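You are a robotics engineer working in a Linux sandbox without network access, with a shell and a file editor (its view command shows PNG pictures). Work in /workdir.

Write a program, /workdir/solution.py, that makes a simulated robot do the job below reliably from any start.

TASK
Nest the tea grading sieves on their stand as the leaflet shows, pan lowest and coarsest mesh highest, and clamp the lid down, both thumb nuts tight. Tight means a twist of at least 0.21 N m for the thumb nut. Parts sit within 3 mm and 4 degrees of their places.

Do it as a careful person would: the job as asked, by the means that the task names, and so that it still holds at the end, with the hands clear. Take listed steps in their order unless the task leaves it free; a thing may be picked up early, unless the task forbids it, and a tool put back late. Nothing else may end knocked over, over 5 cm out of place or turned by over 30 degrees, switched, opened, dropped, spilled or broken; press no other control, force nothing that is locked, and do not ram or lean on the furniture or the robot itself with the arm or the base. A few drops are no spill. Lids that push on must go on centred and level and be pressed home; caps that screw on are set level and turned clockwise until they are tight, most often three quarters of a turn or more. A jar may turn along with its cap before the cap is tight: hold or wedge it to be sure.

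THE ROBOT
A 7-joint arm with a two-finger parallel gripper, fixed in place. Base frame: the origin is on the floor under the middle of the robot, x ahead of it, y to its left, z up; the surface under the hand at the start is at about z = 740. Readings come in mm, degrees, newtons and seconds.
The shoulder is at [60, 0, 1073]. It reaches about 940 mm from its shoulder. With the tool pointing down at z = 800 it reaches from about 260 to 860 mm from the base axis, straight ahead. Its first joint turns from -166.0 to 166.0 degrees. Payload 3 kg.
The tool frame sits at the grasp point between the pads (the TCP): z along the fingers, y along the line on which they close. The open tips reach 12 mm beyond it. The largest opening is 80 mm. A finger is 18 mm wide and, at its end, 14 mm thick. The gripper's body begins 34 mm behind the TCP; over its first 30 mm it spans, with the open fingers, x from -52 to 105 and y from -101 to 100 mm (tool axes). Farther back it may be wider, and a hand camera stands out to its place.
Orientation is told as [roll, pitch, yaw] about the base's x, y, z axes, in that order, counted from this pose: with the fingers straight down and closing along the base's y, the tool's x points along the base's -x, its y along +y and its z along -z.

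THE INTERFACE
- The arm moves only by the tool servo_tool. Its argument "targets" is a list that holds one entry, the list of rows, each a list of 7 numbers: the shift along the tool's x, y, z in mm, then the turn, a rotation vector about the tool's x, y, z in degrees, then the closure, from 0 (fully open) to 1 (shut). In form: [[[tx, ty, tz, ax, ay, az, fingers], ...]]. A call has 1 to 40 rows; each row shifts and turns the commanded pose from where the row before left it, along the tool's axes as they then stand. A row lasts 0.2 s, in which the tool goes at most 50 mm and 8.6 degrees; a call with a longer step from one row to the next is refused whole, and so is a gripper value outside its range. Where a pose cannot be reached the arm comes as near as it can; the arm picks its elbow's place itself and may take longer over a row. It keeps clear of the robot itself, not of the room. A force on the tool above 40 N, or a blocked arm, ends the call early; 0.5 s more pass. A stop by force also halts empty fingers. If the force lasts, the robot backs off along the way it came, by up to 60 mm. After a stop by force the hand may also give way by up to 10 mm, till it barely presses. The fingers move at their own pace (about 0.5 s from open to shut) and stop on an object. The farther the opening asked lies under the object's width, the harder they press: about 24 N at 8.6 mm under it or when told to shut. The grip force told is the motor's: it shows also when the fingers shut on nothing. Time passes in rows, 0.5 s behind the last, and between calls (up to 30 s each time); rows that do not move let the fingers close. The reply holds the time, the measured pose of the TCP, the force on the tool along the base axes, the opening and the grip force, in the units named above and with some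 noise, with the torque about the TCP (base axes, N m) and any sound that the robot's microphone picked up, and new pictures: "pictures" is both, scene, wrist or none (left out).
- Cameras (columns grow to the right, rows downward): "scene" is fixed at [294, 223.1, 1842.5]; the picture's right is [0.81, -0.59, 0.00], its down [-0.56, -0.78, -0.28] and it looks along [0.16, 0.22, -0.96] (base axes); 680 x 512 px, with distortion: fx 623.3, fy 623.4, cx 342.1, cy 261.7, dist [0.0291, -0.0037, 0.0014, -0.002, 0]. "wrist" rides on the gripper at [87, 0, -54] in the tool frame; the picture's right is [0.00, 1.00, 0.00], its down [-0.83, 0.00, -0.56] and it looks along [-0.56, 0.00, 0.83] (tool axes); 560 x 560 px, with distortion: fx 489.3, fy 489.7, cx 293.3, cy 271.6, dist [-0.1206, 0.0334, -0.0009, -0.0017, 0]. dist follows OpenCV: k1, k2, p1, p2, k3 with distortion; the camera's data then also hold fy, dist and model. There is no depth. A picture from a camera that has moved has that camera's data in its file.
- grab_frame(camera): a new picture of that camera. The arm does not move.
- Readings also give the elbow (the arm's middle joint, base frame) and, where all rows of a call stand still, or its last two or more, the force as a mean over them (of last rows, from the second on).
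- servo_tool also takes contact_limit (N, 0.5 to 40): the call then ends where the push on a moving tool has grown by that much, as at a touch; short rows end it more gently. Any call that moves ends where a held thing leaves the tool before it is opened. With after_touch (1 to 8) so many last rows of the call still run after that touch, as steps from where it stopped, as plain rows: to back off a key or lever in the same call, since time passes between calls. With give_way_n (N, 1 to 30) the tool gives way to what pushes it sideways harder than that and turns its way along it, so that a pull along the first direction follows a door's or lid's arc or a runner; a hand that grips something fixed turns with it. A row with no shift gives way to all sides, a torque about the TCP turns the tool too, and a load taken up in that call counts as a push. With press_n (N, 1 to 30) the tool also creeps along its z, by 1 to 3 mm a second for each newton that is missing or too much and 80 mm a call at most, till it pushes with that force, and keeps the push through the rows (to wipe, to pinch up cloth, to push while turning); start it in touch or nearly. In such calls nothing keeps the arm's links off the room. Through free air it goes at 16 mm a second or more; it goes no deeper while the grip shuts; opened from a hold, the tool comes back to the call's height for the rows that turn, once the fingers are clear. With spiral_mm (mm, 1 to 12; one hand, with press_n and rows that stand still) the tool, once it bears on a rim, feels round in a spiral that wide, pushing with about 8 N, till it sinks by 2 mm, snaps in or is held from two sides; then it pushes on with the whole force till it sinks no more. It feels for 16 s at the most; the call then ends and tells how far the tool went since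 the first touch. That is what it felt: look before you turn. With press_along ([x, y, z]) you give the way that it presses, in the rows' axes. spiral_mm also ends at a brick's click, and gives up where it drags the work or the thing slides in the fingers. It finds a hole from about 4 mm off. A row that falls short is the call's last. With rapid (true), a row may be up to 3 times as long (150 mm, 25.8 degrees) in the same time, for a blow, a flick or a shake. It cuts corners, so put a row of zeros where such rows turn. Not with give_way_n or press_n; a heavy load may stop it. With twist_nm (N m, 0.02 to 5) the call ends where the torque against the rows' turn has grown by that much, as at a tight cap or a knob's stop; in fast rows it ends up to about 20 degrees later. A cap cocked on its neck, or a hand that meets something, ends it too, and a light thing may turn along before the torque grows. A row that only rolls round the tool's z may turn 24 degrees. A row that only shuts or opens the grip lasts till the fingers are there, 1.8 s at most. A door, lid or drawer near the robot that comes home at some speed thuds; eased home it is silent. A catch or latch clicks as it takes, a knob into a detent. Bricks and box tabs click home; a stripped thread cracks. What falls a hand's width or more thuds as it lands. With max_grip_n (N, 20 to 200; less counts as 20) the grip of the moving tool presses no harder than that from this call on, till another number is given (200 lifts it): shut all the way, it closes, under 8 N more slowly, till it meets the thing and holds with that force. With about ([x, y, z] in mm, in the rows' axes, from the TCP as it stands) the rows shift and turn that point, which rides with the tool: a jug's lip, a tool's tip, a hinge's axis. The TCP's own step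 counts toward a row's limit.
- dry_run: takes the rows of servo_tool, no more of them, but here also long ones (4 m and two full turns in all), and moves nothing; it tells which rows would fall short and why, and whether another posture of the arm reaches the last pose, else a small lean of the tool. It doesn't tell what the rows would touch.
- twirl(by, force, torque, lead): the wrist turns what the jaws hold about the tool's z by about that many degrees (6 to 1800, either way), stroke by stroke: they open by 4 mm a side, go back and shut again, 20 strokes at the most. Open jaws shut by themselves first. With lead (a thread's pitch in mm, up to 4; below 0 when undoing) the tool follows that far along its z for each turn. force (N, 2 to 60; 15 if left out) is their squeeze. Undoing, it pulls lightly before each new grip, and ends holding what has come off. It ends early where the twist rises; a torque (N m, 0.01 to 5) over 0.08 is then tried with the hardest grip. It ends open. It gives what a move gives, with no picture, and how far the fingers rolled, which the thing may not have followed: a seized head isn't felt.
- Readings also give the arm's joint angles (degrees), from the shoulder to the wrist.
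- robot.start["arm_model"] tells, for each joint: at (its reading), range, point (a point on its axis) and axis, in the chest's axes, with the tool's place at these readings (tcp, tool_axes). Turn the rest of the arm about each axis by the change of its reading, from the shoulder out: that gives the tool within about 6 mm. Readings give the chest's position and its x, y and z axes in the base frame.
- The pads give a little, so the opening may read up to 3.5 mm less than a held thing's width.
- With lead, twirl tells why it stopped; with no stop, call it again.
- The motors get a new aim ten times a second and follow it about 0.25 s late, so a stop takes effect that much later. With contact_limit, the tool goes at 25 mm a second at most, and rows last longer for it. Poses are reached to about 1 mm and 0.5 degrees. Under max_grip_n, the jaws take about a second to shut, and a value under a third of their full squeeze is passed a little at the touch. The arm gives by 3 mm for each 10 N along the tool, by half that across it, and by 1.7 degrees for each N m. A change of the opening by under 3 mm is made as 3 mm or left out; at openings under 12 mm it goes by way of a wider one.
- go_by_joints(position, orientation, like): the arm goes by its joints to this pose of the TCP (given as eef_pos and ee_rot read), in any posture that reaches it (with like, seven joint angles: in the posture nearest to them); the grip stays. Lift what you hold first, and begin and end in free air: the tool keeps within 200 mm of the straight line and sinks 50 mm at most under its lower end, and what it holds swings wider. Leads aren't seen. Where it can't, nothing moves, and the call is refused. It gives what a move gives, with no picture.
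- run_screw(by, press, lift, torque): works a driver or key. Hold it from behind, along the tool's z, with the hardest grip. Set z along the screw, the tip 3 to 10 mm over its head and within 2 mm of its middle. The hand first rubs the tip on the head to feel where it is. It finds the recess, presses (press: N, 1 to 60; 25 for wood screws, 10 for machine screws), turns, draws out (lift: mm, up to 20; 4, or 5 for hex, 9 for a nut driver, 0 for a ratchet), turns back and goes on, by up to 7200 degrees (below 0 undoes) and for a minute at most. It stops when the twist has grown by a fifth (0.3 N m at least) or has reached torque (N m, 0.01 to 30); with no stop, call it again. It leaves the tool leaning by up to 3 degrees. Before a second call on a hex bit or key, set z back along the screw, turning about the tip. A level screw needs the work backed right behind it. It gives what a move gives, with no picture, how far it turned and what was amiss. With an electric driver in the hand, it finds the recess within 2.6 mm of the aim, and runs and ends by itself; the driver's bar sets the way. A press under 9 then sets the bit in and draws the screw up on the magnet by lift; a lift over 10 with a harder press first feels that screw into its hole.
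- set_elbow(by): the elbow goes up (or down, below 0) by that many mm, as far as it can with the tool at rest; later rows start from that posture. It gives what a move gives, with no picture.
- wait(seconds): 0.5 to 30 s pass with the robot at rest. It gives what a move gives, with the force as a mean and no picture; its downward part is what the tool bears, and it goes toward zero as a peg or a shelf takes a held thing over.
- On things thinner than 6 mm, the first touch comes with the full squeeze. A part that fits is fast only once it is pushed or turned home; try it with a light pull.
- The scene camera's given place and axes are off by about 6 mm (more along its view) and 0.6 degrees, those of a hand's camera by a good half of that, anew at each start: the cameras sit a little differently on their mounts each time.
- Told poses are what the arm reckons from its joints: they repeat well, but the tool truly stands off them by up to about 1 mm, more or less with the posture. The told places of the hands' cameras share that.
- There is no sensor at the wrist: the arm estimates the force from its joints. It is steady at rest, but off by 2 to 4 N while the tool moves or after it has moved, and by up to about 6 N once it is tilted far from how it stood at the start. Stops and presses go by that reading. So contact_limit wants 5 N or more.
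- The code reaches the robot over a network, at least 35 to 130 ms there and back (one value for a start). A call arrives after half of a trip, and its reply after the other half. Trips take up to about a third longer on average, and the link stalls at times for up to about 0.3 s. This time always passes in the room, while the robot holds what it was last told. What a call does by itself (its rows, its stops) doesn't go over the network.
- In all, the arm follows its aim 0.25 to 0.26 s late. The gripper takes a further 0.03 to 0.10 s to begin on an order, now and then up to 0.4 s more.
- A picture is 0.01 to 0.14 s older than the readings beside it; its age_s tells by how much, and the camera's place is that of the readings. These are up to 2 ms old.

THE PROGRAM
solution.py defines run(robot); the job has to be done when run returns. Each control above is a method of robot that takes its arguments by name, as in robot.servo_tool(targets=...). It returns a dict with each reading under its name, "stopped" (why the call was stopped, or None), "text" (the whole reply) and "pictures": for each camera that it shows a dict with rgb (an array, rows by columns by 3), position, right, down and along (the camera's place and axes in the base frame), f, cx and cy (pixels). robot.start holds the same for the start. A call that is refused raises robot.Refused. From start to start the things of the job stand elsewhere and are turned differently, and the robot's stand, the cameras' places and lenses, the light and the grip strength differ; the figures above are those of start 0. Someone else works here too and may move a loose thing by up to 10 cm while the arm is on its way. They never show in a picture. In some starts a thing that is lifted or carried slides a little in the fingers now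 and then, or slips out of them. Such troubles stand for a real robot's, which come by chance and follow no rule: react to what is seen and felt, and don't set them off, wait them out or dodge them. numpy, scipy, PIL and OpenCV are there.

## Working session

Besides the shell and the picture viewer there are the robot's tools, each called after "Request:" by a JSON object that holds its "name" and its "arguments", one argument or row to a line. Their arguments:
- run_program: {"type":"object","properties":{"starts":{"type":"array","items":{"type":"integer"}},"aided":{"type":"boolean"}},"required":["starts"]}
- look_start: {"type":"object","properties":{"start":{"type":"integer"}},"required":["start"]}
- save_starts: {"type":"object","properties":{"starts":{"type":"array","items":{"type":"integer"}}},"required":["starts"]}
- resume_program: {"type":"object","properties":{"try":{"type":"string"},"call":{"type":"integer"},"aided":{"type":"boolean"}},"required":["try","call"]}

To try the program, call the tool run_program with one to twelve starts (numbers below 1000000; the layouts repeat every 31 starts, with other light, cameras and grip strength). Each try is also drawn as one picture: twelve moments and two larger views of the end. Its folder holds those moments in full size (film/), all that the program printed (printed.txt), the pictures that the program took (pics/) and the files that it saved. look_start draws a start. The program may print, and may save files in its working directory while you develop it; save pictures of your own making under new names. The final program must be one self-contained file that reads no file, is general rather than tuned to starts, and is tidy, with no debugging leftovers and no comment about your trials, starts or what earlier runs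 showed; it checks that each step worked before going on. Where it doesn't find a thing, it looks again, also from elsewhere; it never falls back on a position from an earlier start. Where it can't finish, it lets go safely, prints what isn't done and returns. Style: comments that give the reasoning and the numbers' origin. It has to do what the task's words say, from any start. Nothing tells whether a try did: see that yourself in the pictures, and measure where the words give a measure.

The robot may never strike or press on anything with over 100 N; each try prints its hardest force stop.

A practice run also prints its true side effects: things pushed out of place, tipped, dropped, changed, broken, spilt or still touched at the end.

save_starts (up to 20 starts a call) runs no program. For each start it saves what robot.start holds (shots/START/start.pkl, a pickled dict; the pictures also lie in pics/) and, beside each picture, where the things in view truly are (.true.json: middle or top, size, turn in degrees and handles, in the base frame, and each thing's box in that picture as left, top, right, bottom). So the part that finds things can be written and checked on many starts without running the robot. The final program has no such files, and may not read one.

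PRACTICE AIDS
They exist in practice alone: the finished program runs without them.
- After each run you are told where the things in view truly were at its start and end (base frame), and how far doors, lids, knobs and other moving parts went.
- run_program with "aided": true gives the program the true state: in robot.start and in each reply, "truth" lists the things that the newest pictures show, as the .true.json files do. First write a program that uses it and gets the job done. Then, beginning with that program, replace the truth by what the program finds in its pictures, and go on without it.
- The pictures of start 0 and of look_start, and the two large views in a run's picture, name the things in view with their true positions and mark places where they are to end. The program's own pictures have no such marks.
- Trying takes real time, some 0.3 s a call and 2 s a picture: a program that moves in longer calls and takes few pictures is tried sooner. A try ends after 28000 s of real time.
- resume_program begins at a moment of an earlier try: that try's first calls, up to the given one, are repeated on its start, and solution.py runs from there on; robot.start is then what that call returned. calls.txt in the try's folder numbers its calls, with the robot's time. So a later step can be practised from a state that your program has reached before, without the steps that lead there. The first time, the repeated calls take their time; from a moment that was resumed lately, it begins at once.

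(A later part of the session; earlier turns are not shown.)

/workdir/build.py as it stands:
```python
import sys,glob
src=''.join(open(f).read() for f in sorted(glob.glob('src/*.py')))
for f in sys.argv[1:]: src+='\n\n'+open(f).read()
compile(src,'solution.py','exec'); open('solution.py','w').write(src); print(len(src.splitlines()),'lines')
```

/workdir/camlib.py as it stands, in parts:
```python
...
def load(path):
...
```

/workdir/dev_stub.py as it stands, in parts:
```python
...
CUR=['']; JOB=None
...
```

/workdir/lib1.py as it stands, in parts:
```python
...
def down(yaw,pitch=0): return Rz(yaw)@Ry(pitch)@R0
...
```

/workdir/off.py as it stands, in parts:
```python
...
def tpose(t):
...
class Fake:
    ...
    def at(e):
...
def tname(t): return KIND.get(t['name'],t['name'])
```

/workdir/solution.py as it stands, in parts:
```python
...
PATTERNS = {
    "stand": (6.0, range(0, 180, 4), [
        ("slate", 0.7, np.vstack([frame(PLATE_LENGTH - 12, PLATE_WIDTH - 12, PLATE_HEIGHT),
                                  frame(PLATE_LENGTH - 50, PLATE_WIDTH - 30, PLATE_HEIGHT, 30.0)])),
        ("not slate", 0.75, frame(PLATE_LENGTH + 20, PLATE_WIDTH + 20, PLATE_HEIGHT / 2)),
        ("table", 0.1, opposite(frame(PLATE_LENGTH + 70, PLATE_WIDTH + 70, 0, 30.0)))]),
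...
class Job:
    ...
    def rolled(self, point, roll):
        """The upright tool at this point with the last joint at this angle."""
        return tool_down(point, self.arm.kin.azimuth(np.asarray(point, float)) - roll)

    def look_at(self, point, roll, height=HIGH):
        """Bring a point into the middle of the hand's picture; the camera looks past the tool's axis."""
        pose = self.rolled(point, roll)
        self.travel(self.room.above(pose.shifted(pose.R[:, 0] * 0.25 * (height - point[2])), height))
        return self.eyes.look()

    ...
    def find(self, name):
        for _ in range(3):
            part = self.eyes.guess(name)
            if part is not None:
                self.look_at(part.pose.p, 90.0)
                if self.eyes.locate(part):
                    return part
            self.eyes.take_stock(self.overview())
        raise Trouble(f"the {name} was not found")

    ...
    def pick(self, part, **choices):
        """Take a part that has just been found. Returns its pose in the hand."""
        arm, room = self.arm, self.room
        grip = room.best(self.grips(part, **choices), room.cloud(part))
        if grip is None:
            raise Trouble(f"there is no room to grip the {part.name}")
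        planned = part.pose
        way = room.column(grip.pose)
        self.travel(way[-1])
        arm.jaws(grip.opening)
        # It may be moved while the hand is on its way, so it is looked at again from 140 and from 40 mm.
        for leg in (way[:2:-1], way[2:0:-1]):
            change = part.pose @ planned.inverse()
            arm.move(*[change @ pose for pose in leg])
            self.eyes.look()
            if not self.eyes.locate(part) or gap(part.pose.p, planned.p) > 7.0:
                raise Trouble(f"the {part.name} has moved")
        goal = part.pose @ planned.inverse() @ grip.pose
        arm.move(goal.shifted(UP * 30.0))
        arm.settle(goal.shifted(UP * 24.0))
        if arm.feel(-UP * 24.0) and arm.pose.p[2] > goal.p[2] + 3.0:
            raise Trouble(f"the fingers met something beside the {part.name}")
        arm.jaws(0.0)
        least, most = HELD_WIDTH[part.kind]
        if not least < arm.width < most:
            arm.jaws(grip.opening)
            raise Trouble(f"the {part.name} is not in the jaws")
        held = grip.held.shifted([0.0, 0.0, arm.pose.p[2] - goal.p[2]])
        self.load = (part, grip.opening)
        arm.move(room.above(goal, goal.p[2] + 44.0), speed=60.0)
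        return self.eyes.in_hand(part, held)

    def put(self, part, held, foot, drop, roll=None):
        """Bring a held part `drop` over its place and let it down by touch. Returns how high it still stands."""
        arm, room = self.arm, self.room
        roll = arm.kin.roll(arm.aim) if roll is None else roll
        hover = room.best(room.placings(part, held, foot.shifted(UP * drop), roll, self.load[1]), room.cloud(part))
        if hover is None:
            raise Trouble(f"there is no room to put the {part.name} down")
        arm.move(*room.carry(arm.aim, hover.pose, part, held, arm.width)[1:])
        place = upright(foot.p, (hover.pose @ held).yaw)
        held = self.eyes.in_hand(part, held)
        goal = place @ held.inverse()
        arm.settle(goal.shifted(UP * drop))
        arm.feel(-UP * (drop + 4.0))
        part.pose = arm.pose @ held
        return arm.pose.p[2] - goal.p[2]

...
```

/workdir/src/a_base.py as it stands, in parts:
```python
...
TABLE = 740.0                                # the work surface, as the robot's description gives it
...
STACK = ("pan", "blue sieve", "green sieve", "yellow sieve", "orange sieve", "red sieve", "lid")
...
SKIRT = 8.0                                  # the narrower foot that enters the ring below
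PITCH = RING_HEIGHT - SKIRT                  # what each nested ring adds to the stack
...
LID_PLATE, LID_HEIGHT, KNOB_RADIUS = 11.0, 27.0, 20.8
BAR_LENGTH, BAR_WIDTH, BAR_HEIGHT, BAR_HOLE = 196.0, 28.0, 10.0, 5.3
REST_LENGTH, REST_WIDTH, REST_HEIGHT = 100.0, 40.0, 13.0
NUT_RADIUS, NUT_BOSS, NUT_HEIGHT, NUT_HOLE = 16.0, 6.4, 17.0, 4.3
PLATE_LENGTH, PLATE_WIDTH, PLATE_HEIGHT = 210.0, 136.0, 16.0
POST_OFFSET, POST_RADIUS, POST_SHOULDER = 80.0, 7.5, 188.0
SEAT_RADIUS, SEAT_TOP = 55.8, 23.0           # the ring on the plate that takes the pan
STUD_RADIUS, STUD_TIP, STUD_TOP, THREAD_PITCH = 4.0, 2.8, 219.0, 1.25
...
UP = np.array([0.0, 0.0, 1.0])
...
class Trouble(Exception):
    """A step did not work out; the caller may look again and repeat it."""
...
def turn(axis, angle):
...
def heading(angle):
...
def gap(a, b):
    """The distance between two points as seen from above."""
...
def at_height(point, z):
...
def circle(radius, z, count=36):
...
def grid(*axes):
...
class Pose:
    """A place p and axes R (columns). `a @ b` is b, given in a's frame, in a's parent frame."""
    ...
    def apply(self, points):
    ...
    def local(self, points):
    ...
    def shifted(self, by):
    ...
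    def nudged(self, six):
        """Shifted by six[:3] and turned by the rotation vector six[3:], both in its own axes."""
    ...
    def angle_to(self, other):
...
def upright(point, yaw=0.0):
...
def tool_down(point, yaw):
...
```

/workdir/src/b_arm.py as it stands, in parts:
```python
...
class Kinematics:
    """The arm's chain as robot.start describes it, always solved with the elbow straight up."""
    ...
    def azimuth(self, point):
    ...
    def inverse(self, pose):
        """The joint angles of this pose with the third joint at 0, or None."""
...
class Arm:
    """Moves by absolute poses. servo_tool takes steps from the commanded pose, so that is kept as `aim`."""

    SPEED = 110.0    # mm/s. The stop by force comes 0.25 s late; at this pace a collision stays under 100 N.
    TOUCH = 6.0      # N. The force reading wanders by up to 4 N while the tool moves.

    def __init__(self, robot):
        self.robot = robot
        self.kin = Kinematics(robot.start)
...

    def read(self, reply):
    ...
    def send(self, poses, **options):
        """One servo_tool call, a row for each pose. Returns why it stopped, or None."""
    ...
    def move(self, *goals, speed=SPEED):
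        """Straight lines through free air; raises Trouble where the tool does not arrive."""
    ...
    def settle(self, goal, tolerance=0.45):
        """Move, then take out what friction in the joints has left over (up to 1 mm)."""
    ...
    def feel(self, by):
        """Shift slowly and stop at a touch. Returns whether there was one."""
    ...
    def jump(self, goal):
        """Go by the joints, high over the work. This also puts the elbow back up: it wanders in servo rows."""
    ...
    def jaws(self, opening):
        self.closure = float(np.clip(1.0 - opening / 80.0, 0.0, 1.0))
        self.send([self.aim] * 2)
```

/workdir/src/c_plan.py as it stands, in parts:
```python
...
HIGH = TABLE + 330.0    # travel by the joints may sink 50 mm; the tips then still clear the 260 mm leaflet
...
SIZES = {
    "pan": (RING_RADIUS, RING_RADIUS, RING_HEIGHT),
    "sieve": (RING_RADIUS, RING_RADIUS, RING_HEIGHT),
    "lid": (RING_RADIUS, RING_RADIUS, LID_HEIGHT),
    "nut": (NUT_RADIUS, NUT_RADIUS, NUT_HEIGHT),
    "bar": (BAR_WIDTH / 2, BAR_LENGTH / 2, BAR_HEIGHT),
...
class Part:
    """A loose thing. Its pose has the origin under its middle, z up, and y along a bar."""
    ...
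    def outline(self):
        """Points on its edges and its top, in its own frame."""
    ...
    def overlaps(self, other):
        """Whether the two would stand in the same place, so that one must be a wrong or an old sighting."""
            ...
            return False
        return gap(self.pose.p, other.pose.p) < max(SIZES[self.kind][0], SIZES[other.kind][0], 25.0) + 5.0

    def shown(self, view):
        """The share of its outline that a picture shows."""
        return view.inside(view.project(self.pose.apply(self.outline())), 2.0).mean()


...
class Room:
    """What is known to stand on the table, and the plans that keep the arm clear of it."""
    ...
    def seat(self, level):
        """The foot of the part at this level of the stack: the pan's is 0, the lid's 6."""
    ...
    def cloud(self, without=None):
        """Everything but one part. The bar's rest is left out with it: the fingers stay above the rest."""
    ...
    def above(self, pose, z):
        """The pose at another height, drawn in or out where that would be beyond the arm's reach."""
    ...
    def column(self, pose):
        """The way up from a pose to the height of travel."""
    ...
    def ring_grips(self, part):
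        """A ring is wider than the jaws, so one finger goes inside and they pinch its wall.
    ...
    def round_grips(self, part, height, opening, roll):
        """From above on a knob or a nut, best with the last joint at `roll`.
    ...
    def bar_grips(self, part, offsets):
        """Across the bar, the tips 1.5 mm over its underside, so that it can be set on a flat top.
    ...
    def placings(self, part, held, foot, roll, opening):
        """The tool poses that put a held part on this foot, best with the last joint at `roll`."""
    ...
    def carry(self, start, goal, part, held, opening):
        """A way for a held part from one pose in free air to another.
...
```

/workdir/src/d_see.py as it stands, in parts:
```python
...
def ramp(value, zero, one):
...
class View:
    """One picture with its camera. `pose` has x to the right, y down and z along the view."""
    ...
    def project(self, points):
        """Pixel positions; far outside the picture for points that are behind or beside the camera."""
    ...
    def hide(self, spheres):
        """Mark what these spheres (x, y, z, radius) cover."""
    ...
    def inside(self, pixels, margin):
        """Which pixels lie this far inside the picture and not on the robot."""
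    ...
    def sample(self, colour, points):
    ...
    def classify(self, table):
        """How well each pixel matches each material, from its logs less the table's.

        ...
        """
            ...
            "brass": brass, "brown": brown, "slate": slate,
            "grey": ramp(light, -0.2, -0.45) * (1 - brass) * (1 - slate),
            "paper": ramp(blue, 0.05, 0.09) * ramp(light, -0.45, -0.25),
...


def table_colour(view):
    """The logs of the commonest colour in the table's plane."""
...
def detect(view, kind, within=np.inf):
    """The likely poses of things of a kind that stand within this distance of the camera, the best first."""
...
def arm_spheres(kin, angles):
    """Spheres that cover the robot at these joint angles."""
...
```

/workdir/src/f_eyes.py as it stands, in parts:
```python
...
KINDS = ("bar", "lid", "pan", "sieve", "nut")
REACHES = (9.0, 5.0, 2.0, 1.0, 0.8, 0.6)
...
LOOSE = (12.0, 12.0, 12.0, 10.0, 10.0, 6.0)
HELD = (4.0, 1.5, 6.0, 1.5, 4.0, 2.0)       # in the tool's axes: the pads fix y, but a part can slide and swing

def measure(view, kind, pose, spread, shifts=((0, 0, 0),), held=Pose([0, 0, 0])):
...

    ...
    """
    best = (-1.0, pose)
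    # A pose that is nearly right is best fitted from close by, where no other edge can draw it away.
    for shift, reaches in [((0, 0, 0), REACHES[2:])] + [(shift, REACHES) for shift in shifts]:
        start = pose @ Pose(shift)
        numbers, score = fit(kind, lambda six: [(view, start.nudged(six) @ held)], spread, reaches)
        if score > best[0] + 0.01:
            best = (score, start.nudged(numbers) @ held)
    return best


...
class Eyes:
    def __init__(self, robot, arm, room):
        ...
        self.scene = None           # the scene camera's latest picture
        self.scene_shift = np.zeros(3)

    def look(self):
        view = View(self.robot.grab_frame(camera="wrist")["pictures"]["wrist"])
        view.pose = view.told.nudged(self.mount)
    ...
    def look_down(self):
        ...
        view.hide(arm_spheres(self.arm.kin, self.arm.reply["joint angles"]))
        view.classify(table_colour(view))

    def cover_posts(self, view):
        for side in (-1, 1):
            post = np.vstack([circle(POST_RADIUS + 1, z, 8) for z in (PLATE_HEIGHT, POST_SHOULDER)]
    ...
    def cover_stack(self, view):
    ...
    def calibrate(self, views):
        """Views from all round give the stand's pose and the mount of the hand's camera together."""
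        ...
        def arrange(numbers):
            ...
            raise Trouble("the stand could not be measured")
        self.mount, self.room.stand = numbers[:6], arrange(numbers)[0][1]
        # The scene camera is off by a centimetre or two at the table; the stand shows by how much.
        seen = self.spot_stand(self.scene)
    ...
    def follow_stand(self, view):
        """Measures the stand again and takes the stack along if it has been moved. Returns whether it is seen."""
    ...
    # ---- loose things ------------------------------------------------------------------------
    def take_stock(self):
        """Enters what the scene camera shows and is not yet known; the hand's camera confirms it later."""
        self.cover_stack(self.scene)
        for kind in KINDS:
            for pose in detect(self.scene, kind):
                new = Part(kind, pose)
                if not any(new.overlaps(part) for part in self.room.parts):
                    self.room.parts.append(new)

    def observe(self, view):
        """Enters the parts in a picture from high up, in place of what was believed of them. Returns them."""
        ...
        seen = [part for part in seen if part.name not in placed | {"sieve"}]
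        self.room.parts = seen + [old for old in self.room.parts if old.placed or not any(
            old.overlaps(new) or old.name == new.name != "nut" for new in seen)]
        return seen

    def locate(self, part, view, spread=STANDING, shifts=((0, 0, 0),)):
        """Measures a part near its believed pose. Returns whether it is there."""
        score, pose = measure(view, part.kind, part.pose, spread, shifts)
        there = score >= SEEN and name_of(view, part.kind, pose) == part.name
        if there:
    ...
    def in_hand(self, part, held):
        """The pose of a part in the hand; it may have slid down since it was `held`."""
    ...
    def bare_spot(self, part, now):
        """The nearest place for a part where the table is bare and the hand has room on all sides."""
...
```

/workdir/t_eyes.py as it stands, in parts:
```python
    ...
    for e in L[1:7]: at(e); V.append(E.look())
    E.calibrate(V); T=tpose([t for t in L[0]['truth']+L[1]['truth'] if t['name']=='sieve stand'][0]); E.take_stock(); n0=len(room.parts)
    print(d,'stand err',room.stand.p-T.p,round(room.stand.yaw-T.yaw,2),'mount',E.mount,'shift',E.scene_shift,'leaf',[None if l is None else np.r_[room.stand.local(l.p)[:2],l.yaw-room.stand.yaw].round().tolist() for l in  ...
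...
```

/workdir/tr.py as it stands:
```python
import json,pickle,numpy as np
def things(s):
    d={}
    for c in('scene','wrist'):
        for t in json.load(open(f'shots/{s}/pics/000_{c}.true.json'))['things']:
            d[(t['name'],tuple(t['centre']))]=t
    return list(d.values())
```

```bash
cd /workdir && cp src/g_job.py g_job_old.bak && python - <<'E'
def sub(p,a,b):
    s=open(p).read(); assert s.count(a)==1,(p,a,s.count(a)); open(p,'w').write(s.replace(a,b))
sub('src/b_arm.py','''        self.send([self.aim] * 2)
''','''        self.send([self.aim] * 2)

    def twirl(self, angle):
        """Turn the nut between the fingers, clockwise from above. Returns whether the full torque was reached."""
        reply = self.read(self.robot.twirl(by=angle, force=25, torque=self.TORQUE, lead=np.sign(angle) * THREAD_PITCH))
        self.aim = self.pose
        return "torque asked for" in (reply["stopped"] or "")
''')
sub('src/b_arm.py','''    TOUCH = 6.0      # N. The force reading wanders by up to 4 N while the tool moves.
''','''    TOUCH = 6.0      # N. The force reading wanders by up to 4 N while the tool moves.
    TORQUE = 0.35    # N m. Tight is 0.21, and the torque read from the joints is good to about 0.1.
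''')
sub('src/c_plan.py','''        """The share of its outline that a picture shows."""
        return view.inside(view.project(self.pose.apply(self.outline())), 2.0).mean()
''','''        """The share of its outline that a picture shows. A bar is as good as hidden without both its holes."""
        holes = self.pose.apply(grid([0], [-POST_OFFSET, POST_OFFSET], [BAR_HEIGHT]))
        if self.kind == "bar" and not view.inside(view.project(holes), 2.0).all():
            return 0.0
        return view.inside(view.project(self.pose.apply(self.outline())), 2.0).mean()
''')
sub('src/f_eyes.py','''    best = (-1.0, pose)
    # A pose that is nearly right is best fitted from close by, where no other edge can draw it away.
    for shift, reaches in [((0, 0, 0), REACHES[2:])] + [(shift, REACHES) for shift in shifts]:
        start = pose @ Pose(shift)
        numbers, score = fit(kind, lambda six: [(view, start.nudged(six) @ held)], spread, reaches)
        if score > best[0] + 0.01:
            best = (score, start.nudged(numbers) @ held)
    return best
''','''    def fitted(start, reaches):
        numbers, score = fit(kind, lambda six: [(view, start.nudged(six) @ held)], spread, reaches)
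        return score, start.nudged(numbers)

    # A pose that is nearly right is best fitted from close by, where no other edge can draw it away.
    best = fitted(pose, REACHES[2:])
    for shift in shifts:
        best = max(best, fitted(pose @ Pose(shift), REACHES), key=lambda result: result[0])
    # A fit is held back a little towards where it began, so the best one is begun anew.
    score, pose = max(best, fitted(best[1], REACHES[1:]), key=lambda result: result[0])
    return score, pose @ held
''')
sub('src/f_eyes.py','''    def take_stock(self):
        """Enters what the scene camera shows and is not yet known; the hand's camera confirms it later."""
        self.cover_stack(self.scene)
        for kind in KINDS:
            for pose in detect(self.scene, kind):
                new = Part(kind, pose)
                if not any(new.overlaps(part) for part in self.room.parts):
                    self.room.parts.append(new)
''','''    def take_stock(self, view):
        """Enters what a picture roughly shows and is not yet known; a closer look confirms it later."""
        self.cover_stack(view)
        for kind in KINDS:
            for pose in detect(view, kind):
                new = Part(kind, pose)
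                if not any(new.overlaps(part) for part in self.room.parts):
                    self.room.parts.append(new)

    def guess(self, name):
        """The likeliest loose part of this name, else a sieve whose colour has not been seen yet, else None."""
        loose = [part for part in self.room.parts if not part.placed]
        named = [part for part in loose if part.name == name]
        return next(iter(named or [part for part in loose if name.endswith(part.name)]), None)
''')
sub('src/f_eyes.py','''            old.overlaps(new) or old.name == new.name != "nut" for new in seen)]
        return seen
''','''            old.overlaps(new) or old.name == new.name != "nut" for new in seen)]
        # The bar's rest is hidden under it, and stays behind when the bar is taken.
        if not any(part.kind == "rest" for part in self.room.parts):
            self.room.parts += [Part("rest", part.pose.at(TABLE)) for part in seen
                                if part.kind == "bar" and part.pose.p[2] > TABLE + REST_HEIGHT / 2]
        return seen
''')
sub('src/f_eyes.py','''        view.classify(table_colour(view))

    def cover_posts''','''        view.classify(table_colour(view))
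        return view

    def cover_posts''')
E
cat > src/g_job.py <<'E'

# ----------------------------------------------------------------------------------------------
# The job
# ----------------------------------------------------------------------------------------------
# What the opening reads with each kind in the jaws; the pads give by up to 3.5 mm.
HELD_WIDTH = {"pan": (1.0, 7.0), "sieve": (1.0, 7.0), "lid": (37.0, 45.0), "bar": (24.0, 31.0), "nut": (27.0, 34.0)}
# How far each kind goes down over the rim or the studs below it. A nut slips on this far before its thread takes.
ENTRY = {"pan": SEAT_TOP - PLATE_HEIGHT, "sieve": SKIRT, "lid": SKIRT, "bar": STUD_TOP - POST_SHOULDER, "nut": 13.5}
HOVER = 16.0            # room under a carried part, which may slide down by half of that on the way
MIDDLE_ROLL = -45.0     # the middle of the last joint's range
NUT_OPENING = 52.0


class Job:
    def __init__(self, robot):
        self.robot = robot
        self.arm = Arm(robot)
        self.room = Room(self.arm.kin)
        self.eyes = Eyes(robot, self.arm, self.room)
        self.load = self.grip = None    # the part in the hand, and how it is held
        self.nuts = {}                  # the nuts that are on their studs, by side

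    # ---- getting about -----------------------------------------------------------------------
    def rise(self):
        if self.arm.aim.p[2] < HIGH - 3.0:
            self.arm.move(*self.room.column(self.arm.aim)[1:])

    def travel(self, goal):
        self.rise()
        self.arm.jump(goal)

    def rolled(self, point, roll):
        """The upright tool at this point with the last joint at this angle."""
        return tool_down(point, self.arm.kin.azimuth(np.asarray(point, float)) - roll)

    def look_at(self, point, roll):
        """Bring a point into the middle of the hand's picture; the camera looks past the tool's axis."""
        pose = self.rolled(point, roll)
        self.travel(self.room.above(pose.shifted(pose.R[:, 0] * 0.25 * (HIGH - point[2])), HIGH))
        return self.eyes.look()

    # ---- finding things ----------------------------------------------------------------------
    def search(self):
        """Yields pictures of the table: the scene camera's with the arm turned to either side, then the hand's."""
        kin, view = self.arm.kin, View(self.robot.start["pictures"]["scene"])
        along = view.pose.R[:, 2]
        middle = view.pose.p + along * (TABLE - view.pose.p[2]) / along[2]
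        middle = middle if self.room.stand is None else self.room.stand.p
        work = WORK_AREA[np.linalg.norm(WORK_AREA - middle, axis=1) < 520.0]

        def beside(swing, distance, z):
            return at_height(kin.shoulder + distance * heading(np.clip(kin.azimuth(middle) + swing, -135, 135)), z)

        def hidden(pose):
            view.open[:] = 1
            view.hide(arm_spheres(kin, kin.inverse(pose)))
            away = abs(kin.azimuth(pose.p) - kin.azimuth(self.arm.pose.p))
            return np.isnan(view.read(view.open, view.project(work))).mean() + 1e-4 * away

        parkings = [min((self.rolled(beside(side * swing, 380.0, HIGH + 60.0), 0.0) for swing in (60, 80, 100)),
                        key=hidden) for side in (-1, 1)]
        for pose in sorted(parkings, key=hidden):
            self.travel(pose)
            yield self.eyes.look_down()
        # The hand's picture takes in about 400 mm of the table, so these overlap.
        for swing, distance in itertools.product((0, 25, -25, 50, -50, 75, -75), (720.0, 440.0)):
            yield self.look_at(beside(swing, distance, TABLE), 90.0 if swing > 0 else -90.0)

    def survey(self):
        """Find the stand, measure it from six sides, and note what lies about."""
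        self.room.stand = next((pose for pose in map(self.eyes.spot_stand, self.search()) if pose), None)
        if self.room.stand is None:
            raise Trouble("the stand was not found")
        views = []
        for roll, back in ((90, 110), (90, 0), (0, 0), (-90, 0), (-180, 0), (0, 130)):
            pose = self.rolled(self.room.stand.p, roll)
            self.travel(self.room.above(pose.shifted(pose.R[:, 0] * back), HIGH + 20.0))
            views.append(self.eyes.look())
        self.eyes.calibrate(views)
        self.eyes.take_stock(self.eyes.scene)
        for view in views:
            self.eyes.observe(view)

    def confirm(self, guess, name):
        """Look at a believed part from both sides. Returns the part of this name if it is there."""
        for roll in (90.0, -90.0):
            view = self.look_at(guess.pose.p, roll)
            # One that was left on the stand is not in the table's plane, where the search by colour looks.
            if (guess.pose.p[2] > TABLE + PLATE_HEIGHT - 2.0
                    and self.eyes.locate(guess, view, LOOSE, grid([-14, 0, 14], [-14, 0, 14], [6]))):
                return guess
            for part in self.eyes.observe(view):
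                if part.name == name and gap(part.pose.p, guess.pose.p) < 60.0:
                    return part
            if guess not in self.room.parts:
                return None
        self.room.parts.remove(guess)
        return None

    def find(self, name):
        pictures = self.search()
        for _ in range(40):
            guess = self.eyes.guess(name)
            if guess is not None:
                part = self.confirm(guess, name)
                if part is not None:
                    return part
                continue
            view = next(pictures, None)
            if view is None:
                break
            self.eyes.take_stock(view)
        raise Trouble(f"the {name} was not found")

    # ---- handling ----------------------------------------------------------------------------
    def grips(self, part, offsets=(42, 36, 48, 30)):
        if part.kind == "bar":
            return self.room.bar_grips(part, offsets)
        if part.kind == "lid":
            return self.room.round_grips(part, LID_HEIGHT - 2.0, 62.0, MIDDLE_ROLL)
        if part.kind == "nut":
            return self.room.round_grips(part, NUT_HEIGHT - 1.0, NUT_OPENING, MIDDLE_ROLL)
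        return self.room.ring_grips(part)

    def holds(self, part):
        self.arm.jaws(0.0)
        least, most = HELD_WIDTH[part.kind]
        return least < self.arm.width < most

    def pick(self, part, **choices):
        """Take a part that has just been found, and lift it clear of its neighbours."""
        arm, room = self.arm, self.room
        grip = room.best(self.grips(part, **choices), room.cloud(part))
        if grip is None:
            raise Trouble(f"there is no room to grip the {part.name}")
        planned = part.pose
        way = room.column(grip.pose)
        self.travel(way[-1])
        arm.jaws(grip.opening)
        # It may be moved while the hand is on its way, so it is looked at again from 140 and from 40 mm.
        for leg in (way[:2:-1], way[2:0:-1]):
            change = part.pose @ planned.inverse()
            arm.move(*[change @ pose for pose in leg])
            view = self.eyes.look()
            self.eyes.cover_posts(view)
            if part.shown(view) > 0.35 and (not self.eyes.locate(part, view) or gap(part.pose.p, planned.p) > 7.0):
                raise Trouble(f"the {part.name} has moved")
        goal = part.pose @ planned.inverse() @ grip.pose
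        arm.move(goal.shifted(UP * 30.0))
        arm.settle(goal.shifted(UP * 24.0))
        if arm.feel(-UP * 24.0) and arm.pose.p[2] > goal.p[2] + 3.0:
            raise Trouble(f"the fingers met something beside the {part.name}")
        if not self.holds(part):
            arm.jaws(grip.opening)
            raise Trouble(f"the {part.name} is not in the jaws")
        grip.held = grip.held.shifted([0.0, 0.0, arm.pose.p[2] - goal.p[2]])
        self.load, self.grip = part, grip
        arm.move(room.above(goal, goal.p[2] + 44.0), speed=60.0)
        grip.held = self.eyes.in_hand(part, grip.held)

    def bring(self, foot, height, roll=None):
        """Carry the load to this height over a foot. Returns the pose that it will have on that foot."""
        arm, room, part, grip = self.arm, self.room, self.load, self.grip
        roll = arm.kin.roll(arm.aim) if roll is None else roll
        hover = room.best(room.placings(part, grip.held, foot.shifted(UP * height), roll, grip.opening),
                          room.cloud(part))
        if hover is None:
            raise Trouble(f"there is no room to put the {part.name} down")
        arm.move(*room.carry(arm.aim, hover.pose, part, grip.held, arm.width)[1:])
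        return upright(foot.p, (hover.pose @ grip.held).yaw)

    def insert(self, foot, roll=None):
        """Let the load down onto its foot by touch. Where it stands on a rim or a stud, it feels its way in."""
        arm, grip, drop = self.arm, self.grip, ENTRY[self.load.kind] + HOVER
        place = self.bring(foot, drop, roll)
        for _ in range(3):
            grip.held = self.eyes.in_hand(self.load, grip.held)
            goal = place @ grip.held.inverse()
            arm.settle(goal.shifted(UP * drop))
            arm.feel(-UP * (drop + 4.0))
            if arm.pose.p[2] > goal.p[2] + 3.0:
                arm.send([arm.aim] * 5, press_n=8, spiral_mm=4, press_along=(-arm.aim.R[2]).tolist())
            if arm.pose.p[2] < goal.p[2] + 3.0:
                return self.release()
            arm.move(arm.aim.at(goal.p[2] + drop), speed=40.0)
        raise Trouble(f"the {self.load.name} does not go home")

    def release(self):
        self.load.pose = self.arm.pose @ self.grip.held
        self.load = None
        self.arm.jaws(self.grip.opening)

    def let_down(self):
        """Lower the load until it stands on whatever is under it, and let go."""
        for _ in range(4):
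            room = (self.arm.aim @ self.grip.held).p[2] - TABLE + 4.0
            if room < 1.0 or self.arm.feel(-UP * room):
                break
        self.release()

    def set_aside(self):
        """Put the load on a bare spot of the table, well away from the stand."""
        self.bring(self.eyes.bare_spot(self.load, self.arm.aim @ self.grip.held), HOVER + 8.0)
        self.let_down()

    def seated(self, part, foot):
        """Whether a part is within the task's 3 mm and 4 degrees of its foot."""
        return np.linalg.norm(part.pose.p - foot.p) < 3.0 and part.pose.tilt < 4.0

    # ---- the steps ---------------------------------------------------------------------------
    def clear_bar(self):
        """The bar may lie so near the stand that the hand could not get at it beside the finished stack."""
        bar = self.find("bar")
        if gap(bar.pose.p, self.room.stand.p) < 250.0:
            self.pick(bar, offsets=(0, 15, -15, 30, -30, 50, -50, 70, -70))
            self.set_aside()

    def assemble(self, name, foot, roll=None):
        """Put a part on its foot and see that it sits there. Returns the part."""
        part = self.find(name)
        if not self.seated(part, foot):
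            self.pick(part)
            if part.kind == "nut" and self.grip.held.tilt > 6.0:
                # It could only be had with a leaning hand, which cannot reach the stud that way.
                self.set_aside()
                part = self.find(name)
                self.pick(part)
            self.insert(foot, roll)
            self.arm.move(self.arm.aim.shifted(UP * (70.0 if part.kind == "nut" else 130.0)))
            if not (self.eyes.locate(part, self.eyes.look(), LOOSE, [(0, 0, 0), (0, 0, 6)]) and self.seated(part, foot)):
                raise Trouble(f"the {name} is not seated")
        part.placed = True
        return part

    def stack(self, level):
        self.assemble(STACK[level], self.room.seat(level))

    def fit_bar(self):
        self.assemble("bar", self.room.stand.shifted(UP * POST_SHOULDER))

    def fit_nut(self, side):
        self.nuts[side] = self.assemble("nut", self.room.stud(side).shifted(-UP * ENTRY["nut"]), MIDDLE_ROLL)

    def tighten(self, side):
        """Run a nut down its stud, two turns at a time, until it stands on the bar and takes the full torque."""
        arm, nut, stud = self.arm, self.nuts[side], self.room.stud(side)
        home = TABLE + POST_SHOULDER + BAR_HEIGHT

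        def around(lift=0.0):
            # The tips stay 4 mm over the nut's foot, and so clear of the bar.
            return self.rolled(at_height(stud.p, max(nut.pose.p[2], home) + NUT_HEIGHT - 1.0 + lift), MIDDLE_ROLL)

        def height():
            arm.jaws(NUT_OPENING)
            if not self.eyes.locate(nut, self.eyes.look(), ON_STUD, grid([0], [0], [0, -3])):
                raise Trouble("a nut is not on its stud")
            return nut.pose.p[2] - home

        self.travel(self.room.above(around(), HIGH))
        arm.jaws(NUT_OPENING)
        arm.move(around(30.0))
        if arm.feel(-UP * 30.0):
            raise Trouble("the fingers met something beside a nut")
        before = height()
        for _ in range(8):
            arm.settle(around())
            tight = arm.twirl(720)
            after = height()
            if tight and after < 2.0:
                return
            if tight and after > before - 0.5:
                # It binds above the bar, so it is eased back by half a turn.
                arm.twirl(-180)
                after = height()
            before = after
        raise Trouble("a nut does not come tight")

    # ---- troubles ----------------------------------------------------------------------------
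    def empty_hand(self):
        """Set down what the hand still holds. What has slipped out is sought where it will have come down."""
        part = self.load
        if part is not None and self.holds(part):
            try:
                self.set_aside()
            except Trouble:
                if self.holds(part):
                    self.let_down()
        if self.load is not None:
            self.release()
            below = [other for other in self.room.parts if other.placed and other.overlaps(part)]
            top = max([other.pose.p[2] + PITCH for other in below], default=TABLE)
            on_plate = (np.abs(self.room.stand.local(part.pose.p)[:2]) < [PLATE_WIDTH / 2, PLATE_LENGTH / 2]).all()
            part.pose = upright(at_height(part.pose.p, max(top, TABLE + PLATE_HEIGHT * on_plate)), part.pose.yaw)

    def persist(self, step, *arguments):
        """Do a step; after a trouble, clear the hand, check the stand and begin the step anew."""
        for attempt in range(6):
            try:
                if attempt and self.eyes.calibrated:
                    self.empty_hand()
                    self.eyes.follow_stand(self.look_at(self.room.stand.p + UP * 100.0, 0.0))
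                return step(*arguments)
            except Trouble as trouble:
                print(f"Trouble: {trouble}")
        return False

    def plan(self):
        """The leaflet's steps, each with its words. The first nut is tried again once the second pulls too."""
        sides = ((-1, "right"), (1, "left"))
        return ([("find the stand", self.survey), ("lay the bar ready", self.clear_bar)]
                + [(f"nest the {name}", self.stack, level) for level, name in enumerate(STACK)]
                + [("put the bar on", self.fit_bar)]
                + [(f"put the {word} nut on", self.fit_nut, side) for side, word in sides]
                + [(f"tighten the {word} nut", self.tighten, side) for side, word in sides]
                + [("check the right nut", self.tighten, -1)])

    def withdraw(self):
        try:
            self.empty_hand()
            self.rise()
        except Trouble as trouble:
            print(f"The hand could not withdraw: {trouble}")


def run(robot):
    job = Job(robot)
    left = job.plan()
    while left and job.persist(*left[0][1:]) is not False:
        left.pop(0)
    job.withdraw()
    print("Not done: " + ", ".join(step[0] for step in left) if left else "The sieves are nested and both nuts are tight.")
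E
python - <<'E'
def sub(p,a,b):
    s=open(p).read(); assert s.count(a)==1,(p,a,s.count(a)); open(p,'w').write(s.replace(a,b))
import os; os.chdir('/workdir')
sub('src/f_eyes.py','''HELD = (4.0''','''ON_STUD = (0.7, 0.7, 5.0, 2.0, 2.0, 1.0)
HELD = (4.0''')
sub('src/f_eyes.py','''        self.scene_shift = np.zeros(3)
''','''        self.scene_shift = np.zeros(3)
        self.calibrated = False
''')
sub('src/f_eyes.py','''        self.mount, self.room.stand = numbers[:6], arrange(numbers)[0][1]
''','''        self.mount, self.room.stand, self.calibrated = numbers[:6], arrange(numbers)[0][1], True
''')
E
cat > dev.py <<'E'
import json,traceback
np.set_printoptions(precision=1,suppress=True,linewidth=200)
KIND={'brass pan':'pan','sieve lid':'lid','thumb nut':'nut','clamp bar':'bar'}
LOG=[]; JOB=None; CUR=['']; TRUTH=[[]]; DETAIL=[]
_print=print
def note(*a):
    DETAIL.append(f"{JOB.arm.reply['time']:7.1f} "+' '.join(str(x) for x in a)); open('detail.txt','w').write('\n'.join(DETAIL)+'\n')
def print(*a):
    note(*a); _print(int(JOB.arm.reply['time']),CUR[0],*[str(x)[:110] for x in a])
class Tap:
    def __init__(s,robot): s.r=robot; s.start=robot.start; s.Refused=robot.Refused
    def __getattr__(s,n): return getattr(s.r,n)
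    def grab_frame(s,camera):
        g=s.r.grab_frame(camera=camera); arm=JOB.arm; r=arm.reply; TRUTH[0]=g.get('truth',[])
        fr=[f.name for f in traceback.extract_stack()][:-1]; tag='/'.join(fr[fr.index('persist')+1:]) if 'persist' in fr else ''
        LOG.append(dict(tag=tag,camera=camera,time=r['time'],p=arm.pose.p.tolist(),R=arm.pose.R.tolist(),truth=TRUTH[0],q=r['joint angles'],width=r['width'],part=CUR[0],campos=list(g['pictures'][camera]['position']),
            mount=JOB.eyes.mount.tolist(),table=None if JOB.eyes.table is None else JOB.eyes.table.tolist(),stand=JOB.room.stand and [*JOB.room.stand.p.tolist(),JOB.room.stand.yaw],
            parts=[(p.name,p.placed,p.pose.p.tolist(),p.pose.R.tolist()) for p in JOB.room.parts],held=JOB.load and (JOB.grip.held.p.tolist(),JOB.grip.held.R.tolist())))
        json.dump(LOG,open('log.json','w')); note('  pic',len(LOG)-1,tag)
        return g
def err(name,kind,pose):
    mid=pose.apply([0,0,SIZES[kind][2]/2]); l=[t for t in TRUTH[0] if KIND.get(t['name'],t['name'])==name]
    if not l: return ''
    t=min(l,key=lambda t:np.linalg.norm(mid-t['centre'])); return f"ERR {mid-t['centre']} truetilt {t['tilt']}"
def hook(cls,name,after,before=None):
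    f=getattr(cls,name)
    def g(self,*a,**k):
        if before: before(self,*a,**k)
        r=f(self,*a,**k); after(self,r,*a,**k); return r
    setattr(cls,name,g)
LAST=[0]
_measure=measure
def measure(*a,**k):
    r=_measure(*a,**k); LAST[0]=r[0]; return r
hook(Eyes,'locate',lambda s,r,part,*a:note('  locate',part.name,r,f'{LAST[0]:.2f}',part.pose.p,f'tilt {part.pose.tilt:.1f}','in stand',s.room.stand.local(part.pose.p),err(part.name,part.kind,part.pose)))
hook(Eyes,'in_hand',lambda s,r,part,held:note('  in_hand',part.name,f'{LAST[0]:.2f}','change',(held.inverse()@r).p,f'{held.angle_to(r):.1f}deg w',s.arm.width,err(part.name,part.kind,s.arm.pose@r)))
hook(Eyes,'observe',lambda s,r,v:note('  observe',[f'{p.name} {p.pose.p} {p.pose.tilt:.0f} {err(p.name,p.kind,p.pose)}' for p in r]))
hook(Eyes,'take_stock',lambda s,r,v:note('  stock',[f'{p.name} {p.pose.p[:2].round()}' for p in s.room.parts if not p.placed]))
hook(Eyes,'calibrate',lambda s,r,v:note('  stand',s.room.stand.p,round(s.room.stand.yaw,1),'mount',s.mount,'shift',s.scene_shift,'leaflet',s.room.leaflet and s.room.stand.local(s.room.leaflet.p)))
hook(Eyes,'follow_stand',lambda s,r,v:note('  follow',r,f'{LAST[0]:.2f}',s.room.stand.p,round(s.room.stand.yaw,1)))
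hook(Job,'find',lambda s,r,n:note('found',n,r.pose.p),lambda s,n:CUR.__setitem__(0,n))
hook(Job,'pick',lambda s,r,p,**k:note('picked',p.name,f'lean {s.grip.pose.tilt:.0f} roll {s.arm.kin.roll(s.grip.pose):.0f}'))
hook(Job,'release',lambda s,r:note('released at',s.arm.pose.p))
hook(Arm,'feel',lambda s,r,by:note('  feel',by[2].round(1),r,'z',s.pose.p[2]))
hook(Arm,'twirl',lambda s,r,a:note('  twirl',a,r,s.pose.p,f'tilt {s.pose.tilt:.1f}',[s.reply.get(k) for k in('fingers rolled','strokes','moment','mean force','stopped')]))
def _sent(s,st,poses,**o):
    if st and 'as much as was asked' not in st or 'press_n' in o: note('  STOP',s.reply['text'].replace('\n',' | '))
    if 'press_n' in o: _print(int(s.reply['time']),CUR[0],'spiral')
hook(Arm,'send',_sent)
_init=Job.__init__
def init(s,robot):
    global JOB
    JOB=s; _init(s,Tap(robot))
Job.__init__=init
E
python build.py dev.py
cat > t_det.py <<'E'
from off import *
from tr import things
for s in map(int,sys.argv[1:]):
    st=pickle.load(open(f'shots/{s}/start.pkl','rb')); kin=Kinematics(st); t0=time.time()
    v=View(st['pictures']['scene']); v.hide(arm_spheres(kin,st['joint angles'])); v.classify(table_colour(v)); out=f'{s}:'; T=things(s)
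    for kind in PATTERNS:
        f=detect(v,kind); U=[tpose(t) for t in T if (tname(t).split()[-1]==kind and t['name']!='sieve stand' or kind=='stand' and t['name']=='sieve stand')]
        vis=[u for u in U if v.inside(v.project(u.apply(circle(45 if kind!='nut' else 16,20))),0).mean()>0.9]
        miss=[u for u in vis if not any(gap(u.p,p.p)<30 for p in f)]; false=[p for p in f if not any(gap(u.p,p.p)<30 for u in U)]
        if miss or false: out+=f' {kind} miss {[u.p[:2].round().tolist() for u in miss]} false {[u.p[:2].round().tolist() for u in false]}'
    print(out,f'{time.time()-t0:.1f}s',flush=True)
E
python t_det.py $(seq 0 39) | awk 'NF>2'; python t_det.py 3
```

```text
1591 lines
3: sieve miss [] false [[382.0, 448.0]] 0.8s
5: sieve miss [] false [[557.0, -49.0]] 1.1s
7: sieve miss [] false [[569.0, -137.0], [996.0, -469.0]] 0.8s
12: sieve miss [] false [[711.0, 766.0]] 0.9s
14: sieve miss [] false [[548.0, 57.0], [566.0, 145.0]] 1.0s
16: sieve miss [] false [[612.0, 276.0]] 0.8s
22: sieve miss [] false [[339.0, 821.0], [422.0, 414.0]] 0.8s
27: lid miss [] false [[827.0, 400.0]] pan miss [[846.0, 399.0]] false [] sieve miss [] false [[406.0, 449.0], [355.0, 572.0]] nut miss [] false [[815.0, 434.0]] 1.6s
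28: nut miss [] false [[806.0, 205.0]] 1.4s
29: sieve miss [] false [[980.0, 410.0]] 1.1s
33: stand miss [] false [[623.0, -369.0]] 1.1s
35: sieve miss [] false [[518.0, -322.0]] 1.0s
37: sieve miss [] false [[456.0, 97.0]] nut miss [] false [[764.0, 414.0], [803.0, 385.0]] 1.0s
39: sieve miss [] false [[676.0, 876.0]] 1.2s
3: sieve miss [] false [[382.0, 448.0]] 0.8s
```

```bash
cd /workdir && cat > t_fp.py <<'E'
from off import *
from tr import things
tiles=[]
for s in (3,5,7,12,14,16,22,27,28,29,33,35,37,39):
    st=pickle.load(open(f'shots/{s}/start.pkl','rb')); kin=Kinematics(st)
    v=View(st['pictures']['scene']); v.hide(arm_spheres(kin,st['joint angles'])); v.classify(table_colour(v)); T=things(s)
    for kind in PATTERNS:
        f=detect(v,kind); U=[tpose(t) for t in T if (tname(t).split()[-1]==kind and t['name']!='sieve stand' or kind=='stand' and t['name']=='sieve stand')]
        for i,p in enumerate(f):
            if not any(gap(u.p,p.p)<30 for u in U):
                im=v.rgb.astype(np.uint8).copy(); im[v.open==0]//=2; c=v.project(p.p+UP*20); cv2.circle(im,tuple(int(x) for x in c),3,(255,0,0),-1)
                t=cv2.getRectSubPix(im,(150,150),tuple(map(float,c))); cv2.putText(t,f'{s} {kind} {i}/{len(f)}',(2,12),0,0.45,(255,255,0),1); tiles.append(t)
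while len(tiles)%7: tiles.append(tiles[0]*0)
cv2.imwrite('v/fp.png',np.vstack([np.hstack(tiles[i:i+7]) for i in range(0,len(tiles),7)])[...,::-1])
E
python t_fp.py
```

```text
(no output)
```

View /workdir/v/fp.png

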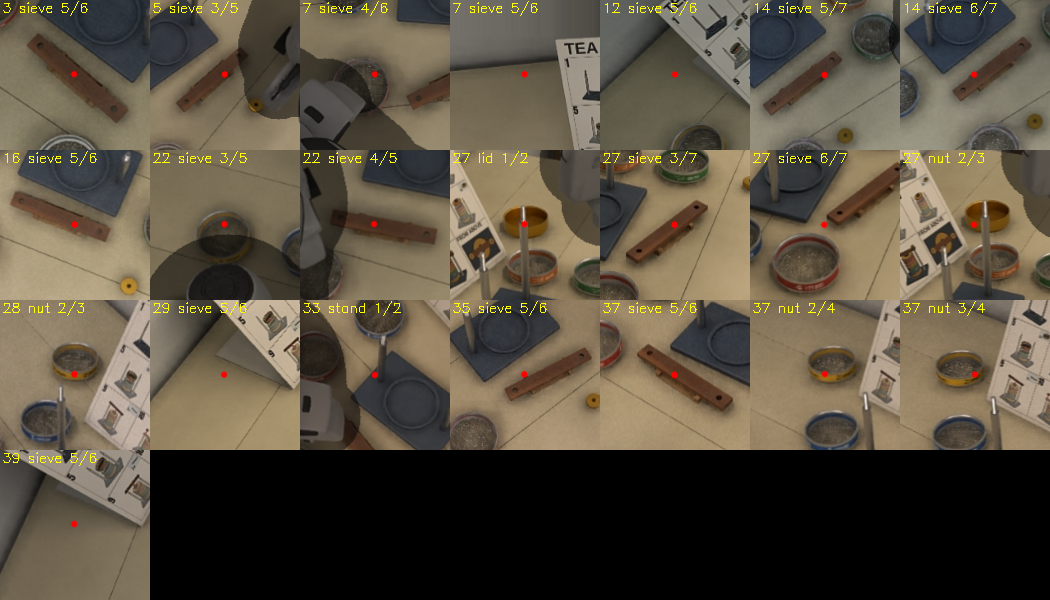

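```bash
cd /workdir && cat > ed.py <<'E'
import os; os.chdir('/workdir')
def sub(p,a,b):
    s=open(p).read(); assert s.count(a)==1,(p,a,s.count(a)); open(p,'w').write(s.replace(a,b))
E
python - <<'E'
from ed import sub
sub('src/c_plan.py','''        return gap(self.pose.p, other.pose.p) < max(SIZES[self.kind][0], SIZES[other.kind][0], 25.0) + 5.0
''','''        return any(a.distance(a.pose.local([b.pose.p]) * [1, 1, 0])[0] < SIZES[b.kind][0] / 2
                   for a, b in ((self, other), (other, self)))
''')
sub('src/d_see.py','''"grey": ramp(light, -0.2, -0.45) * (1 - brass) * (1 - slate),''','''"grey": ramp(light, -0.2, -0.45) * (1 - brass) * (1 - slate) * (1 - brown / 2),''')
sub('src/f_eyes.py','''        self.room.parts = seen + [old for old in self.room.parts if old.placed or not any(
            old.overlaps(new) or old.name == new.name != "nut" for new in seen)]
''','''
        def outdated(old):
            bare = np.nan_to_num(view.sample("table", old.pose.apply(old.outline()))).mean() > 0.8
            return bare or any(old.overlaps(new) or old.name == new.name != "nut" for new in seen)

        self.room.parts = seen + [old for old in self.room.parts
                                  if old.placed or old.kind == "rest" or not outdated(old)]
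''')
sub('t_eyes.py','E.take_stock()','E.take_stock(E.scene)')
E
python t_det.py $(seq 0 39) | awk 'NF>2'; time python t_eyes.py 2>&1 | cut -c1-200; python build.py dev.py
```

```text
7: sieve miss [] false [[569.0, -137.0], [996.0, -469.0]] 0.9s
12: sieve miss [] false [[711.0, 766.0]] 1.0s
14: sieve miss [] false [[584.0, -7.0]] 1.0s
22: sieve miss [] false [[339.0, 821.0]] 0.8s
27: lid miss [] false [[827.0, 400.0]] pan miss [[846.0, 399.0]] false [] nut miss [] false [[815.0, 434.0]] 1.6s
28: nut miss [] false [[806.0, 205.0]] 1.3s
29: sieve miss [] false [[980.0, 410.0]] 1.2s
33: stand miss [] false [[623.0, -369.0]] 1.2s
37: nut miss [] false [[764.0, 414.0], [803.0, 385.0]] 1.2s
39: sieve miss [] false [[676.0, 876.0]] 1.3s
runs/012_start40 stand err [ 0.93 -0.93  0.  ] -0.27 mount [-2.51  1.59 -4.93  0.05 -0.04  0.13] shift [ 6.93 -7.93  0.  ] leaf [[122.0, -150.0, 2.0], [122.0, -174.0, 2.0], [122.0, -156.0, -1.0], [122
    10 ['bar', 'orange sieve', 'blue sieve', 'green sieve', 'red sieve', 'lid', 'yellow sieve', 'pan', 'nut', 'nut', 'rest'] 9.2s
    HAND runs/012_start40/pics/036_wrist.png bar [-2, 0, -12, 0, -4, 0] 0.61 [ 0.96  2.85 -0.74] 0.06674793762723429 0
    HAND runs/012_start40/pics/038_wrist.png bar [-2, 0, -12, 0, -4, 0] 0.61 [ 1.26  3.11 -0.52] 0.0947541776279414 0
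    HAND runs/012_start40/pics/061_wrist.png pan [-2, 0, -12, 0, -4, 0] 0.66 [-0.75 -0.46  4.88] 5.055259972871331 1
runs/013_start41 stand err [-0.1  -0.77  0.  ] -0.07 mount [ 0.42  0.96 -0.24 -0.27 -0.36  0.33] shift [-21.1   -3.77   0.  ] leaf [[128.0, 6.0, -1.0], [122.0, -12.0, 2.0], [122.0, -126.0, -1.0], [128
    10 ['orange sieve', 'nut', 'bar', 'green sieve', 'red sieve', 'blue sieve', 'yellow sieve', 'nut', 'lid', 'pan', 'rest'] 9.3s
    HAND runs/013_start41/pics/061_wrist.png pan [-2, 0, -12, 0, -4, 0] 0.62 [-0.6  -0.68  5.1 ] 4.874747669512045 1
runs/013_start42 stand err [ 0.67 -0.64  0.  ] -0.03 mount [ 1.15  0.48 -3.48 -0.1   0.21 -0.54] shift [4.67 3.36 0.  ] leaf [[152.0, -78.0, 2.0], None, None, [158.0, -90.0, 5.0], [146.0, -18.0, 2.0],
    10 ['bar', 'orange sieve', 'red sieve', 'nut', 'blue sieve', 'yellow sieve', 'lid', 'pan', 'sieve', 'nut', 'rest'] 8.2s
runs/013_start43 stand err [-1.04 -0.5   0.  ] -0.08 mount [-1.69  3.18  2.41  0.16  0.25  0.25] shift [-9.04  6.5   0.  ] leaf [[116.0, -24.0, -16.0], [86.0, -126.0, -13.0], None, [116.0, -24.0, -16.
    11 ['bar', 'orange sieve', 'blue sieve', 'red sieve', 'nut', 'yellow sieve', 'pan', 'green sieve', 'nut', 'lid', 'sieve', 'rest'] 10.0s
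    HAND runs/013_start43/pics/038_wrist.png bar [-2, 0, -12, 0, -4, 0] 0.64 [-1.34  3.07 -0.07] 0.1826000744238354 0
    HAND runs/013_start43/pics/066_wrist.png pan [-2, 0, -12, 0, -4, 0] 0.71 [-1.5  -0.36  2.83] 0.871027368092975 0
    HAND runs/013_start43/pics/097_wrist.png blue sieve [1, 0.5, -7, 1, 3, 1] 0.84 [-2.5   1.14  1.25] 0.5833625854420057 1
    HAND runs/013_start43/pics/097_wrist.png blue sieve [-2, 0, -12, 0, -4, 0] 0.84 [-2.52  1.21  1.31] 0.542567548277838 1
runs/013_start44 stand err [-0.89  0.76  0.  ] -0.38 mount [ 2.44  0.91  1.28 -0.49  0.03  0.37] shift [ 9.11 -0.24  0.  ] leaf [[170.0, -18.0, 17.0], None, None, [170.0, -18.0, 17.0], [194.0, 240.0, 
    10 ['bar', 'orange sieve', 'lid', 'red sieve', 'nut', 'blue sieve', 'yellow sieve', 'green sieve', 'pan', 'nut', 'rest'] 9.2s
    HAND runs/013_start44/pics/036_wrist.png bar [-2, 0, -12, 0, -4, 0] 0.62 [ 0.88  3.79 -0.19] 0.04133866703610014 0
runs/013_start45 stand err [ 0.54 -1.86  0.  ] -0.17 mount [ 1.69 -3.76 -4.41  0.28  0.22  0.04] shift [-11.46  13.14   0.  ] leaf [[122.0, -156.0, -10.0], [122.0, -150.0, -10.0], [122.0, -156.0, -10.
    10 ['bar', 'green sieve', 'orange sieve', 'red sieve', 'nut', 'blue sieve', 'nut', 'lid', 'pan', 'sieve', 'rest'] 8.4s
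    HAND runs/013_start45/pics/065_wrist.png pan [1, 0.5, -7, 1, 3, 1] 0.66 [-0.72 -2.75 -2.99] 1.6100129696661418 1
    HAND runs/013_start45/pics/065_wrist.png pan [-2, 0, -12, 0, -4, 0] 0.65 [-1.39 -1.33  2.59] 4.495096252281354 1
    HAND runs/013_start45/pics/068_wrist.png pan [-2, 0, -12, 0, -4, 0] 0.65 [ 0.36 -2.78  1.9 ] 3.8800958060009325 2
    HAND runs/013_start45/pics/297_wrist.png nut [1, 0.5, -7, 1, 3, 1] 0.63 [-3.47 -5.55  3.54] 4.202077076565044 2
runs/013_start46 stand err [-1.23 -0.18  0.  ] -0.17 mount [-0.48 -1.    3.65 -0.24  0.22  0.08] shift [2.77 8.82 0.  ] leaf [[170.0, -84.0, 8.0], [170.0, -96.0, 8.0], [170.0, -102.0, 8.0], [170.0, -9
    8 ['bar', 'blue sieve', 'orange sieve', 'green sieve', 'red sieve', 'nut', 'yellow sieve', 'lid', 'pan', 'nut', 'rest'] 8.2s
    HAND runs/013_start46/pics/068_wrist.png pan [-2, 0, -12, 0, -4, 0] 0.62 [-1.66 -0.29  2.61] 2.915456708360389 1
    HAND runs/013_start46/pics/147_wrist.png green sieve [-2, 0, -12, 0, -4, 0] 0.81 [-1.31 -1.09  3.02] 1.143521127772766 0
('hand', 'bar') 84 [0.59 0.78 0.85] [0.46 1.36 3.9 ] [-0.43  0.35  1.39] [0.   0.09 3.57]
('hand', 'lid') 42 [0.52 0.65 0.75] [0.58 0.88 2.  ] [0.04 0.21 0.45] [0.   0.01 0.08]
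('hand', 'nut') 93 [0.58 0.79 0.84] [0.81 1.49 7.44] [-0.27  0.81  2.2 ] [0.   0.13 6.18]
('hand', 'pan') 42 [0.62 0.72 0.77] [0.81 1.78 5.18] [-1.12  0.41  4.06] [0.   0.85 5.03]
('hand', 'sieve') 216 [0.75 0.85 0.89] [0.65 1.4  3.47] [-0.89 -0.21  1.48] [0.   0.07 2.05]
('pick', 'bar') 28 [0.8  0.9  0.94] [0.39 1.06 1.63] [0.   0.89 1.  ]
('pick', 'lid') 14 [0.83 0.88 0.93] [0.73 1.34 2.15] [1. 1. 1.]
('pick', 'nut') 32 [0.83 0.87 0.89] [0.5  1.17 2.08] [1. 1. 1.]
('pick', 'pan') 16 [0.73 0.84 0.91] [0.56 1.22 1.61] [0.27 0.96 1.  ]
('pick', 'sieve') 82 [0.84 0.93 0.95] [ 0.52  1.25 10.5 ] [0.17 0.96 1.  ]
('seat', 'bar') 7 [0.8  0.81 0.82] [0.51 1.07 1.71] [-0.51 -0.26  0.22] [0.18 0.28 0.35]
('seat', 'lid') 7 [0.87 0.91 0.95] [0.63 1.23 1.83] [0.52 0.53 0.87] [0.09 0.12 0.21]
('seat', 'nut') 14 [0.79 0.86 0.88] [0.25 0.92 2.1 ] [-1.   -0.53  0.04] [0.69 0.93 1.61]
('seat', 'pan') 7 [0.72 0.76 0.77] [0.83 1.53 1.8 ] [0.37 0.57 0.7 ] [0.04 0.14 0.26]
('seat', 'sieve') 35 [0.82 0.91 0.95] [0.2  1.14 2.04] [0.21 0.45 0.81] [0.02 0.09 0.2 ]
1597 lines
real	2m13.159s
user	2m13.637s
sys	0m1.214s
```

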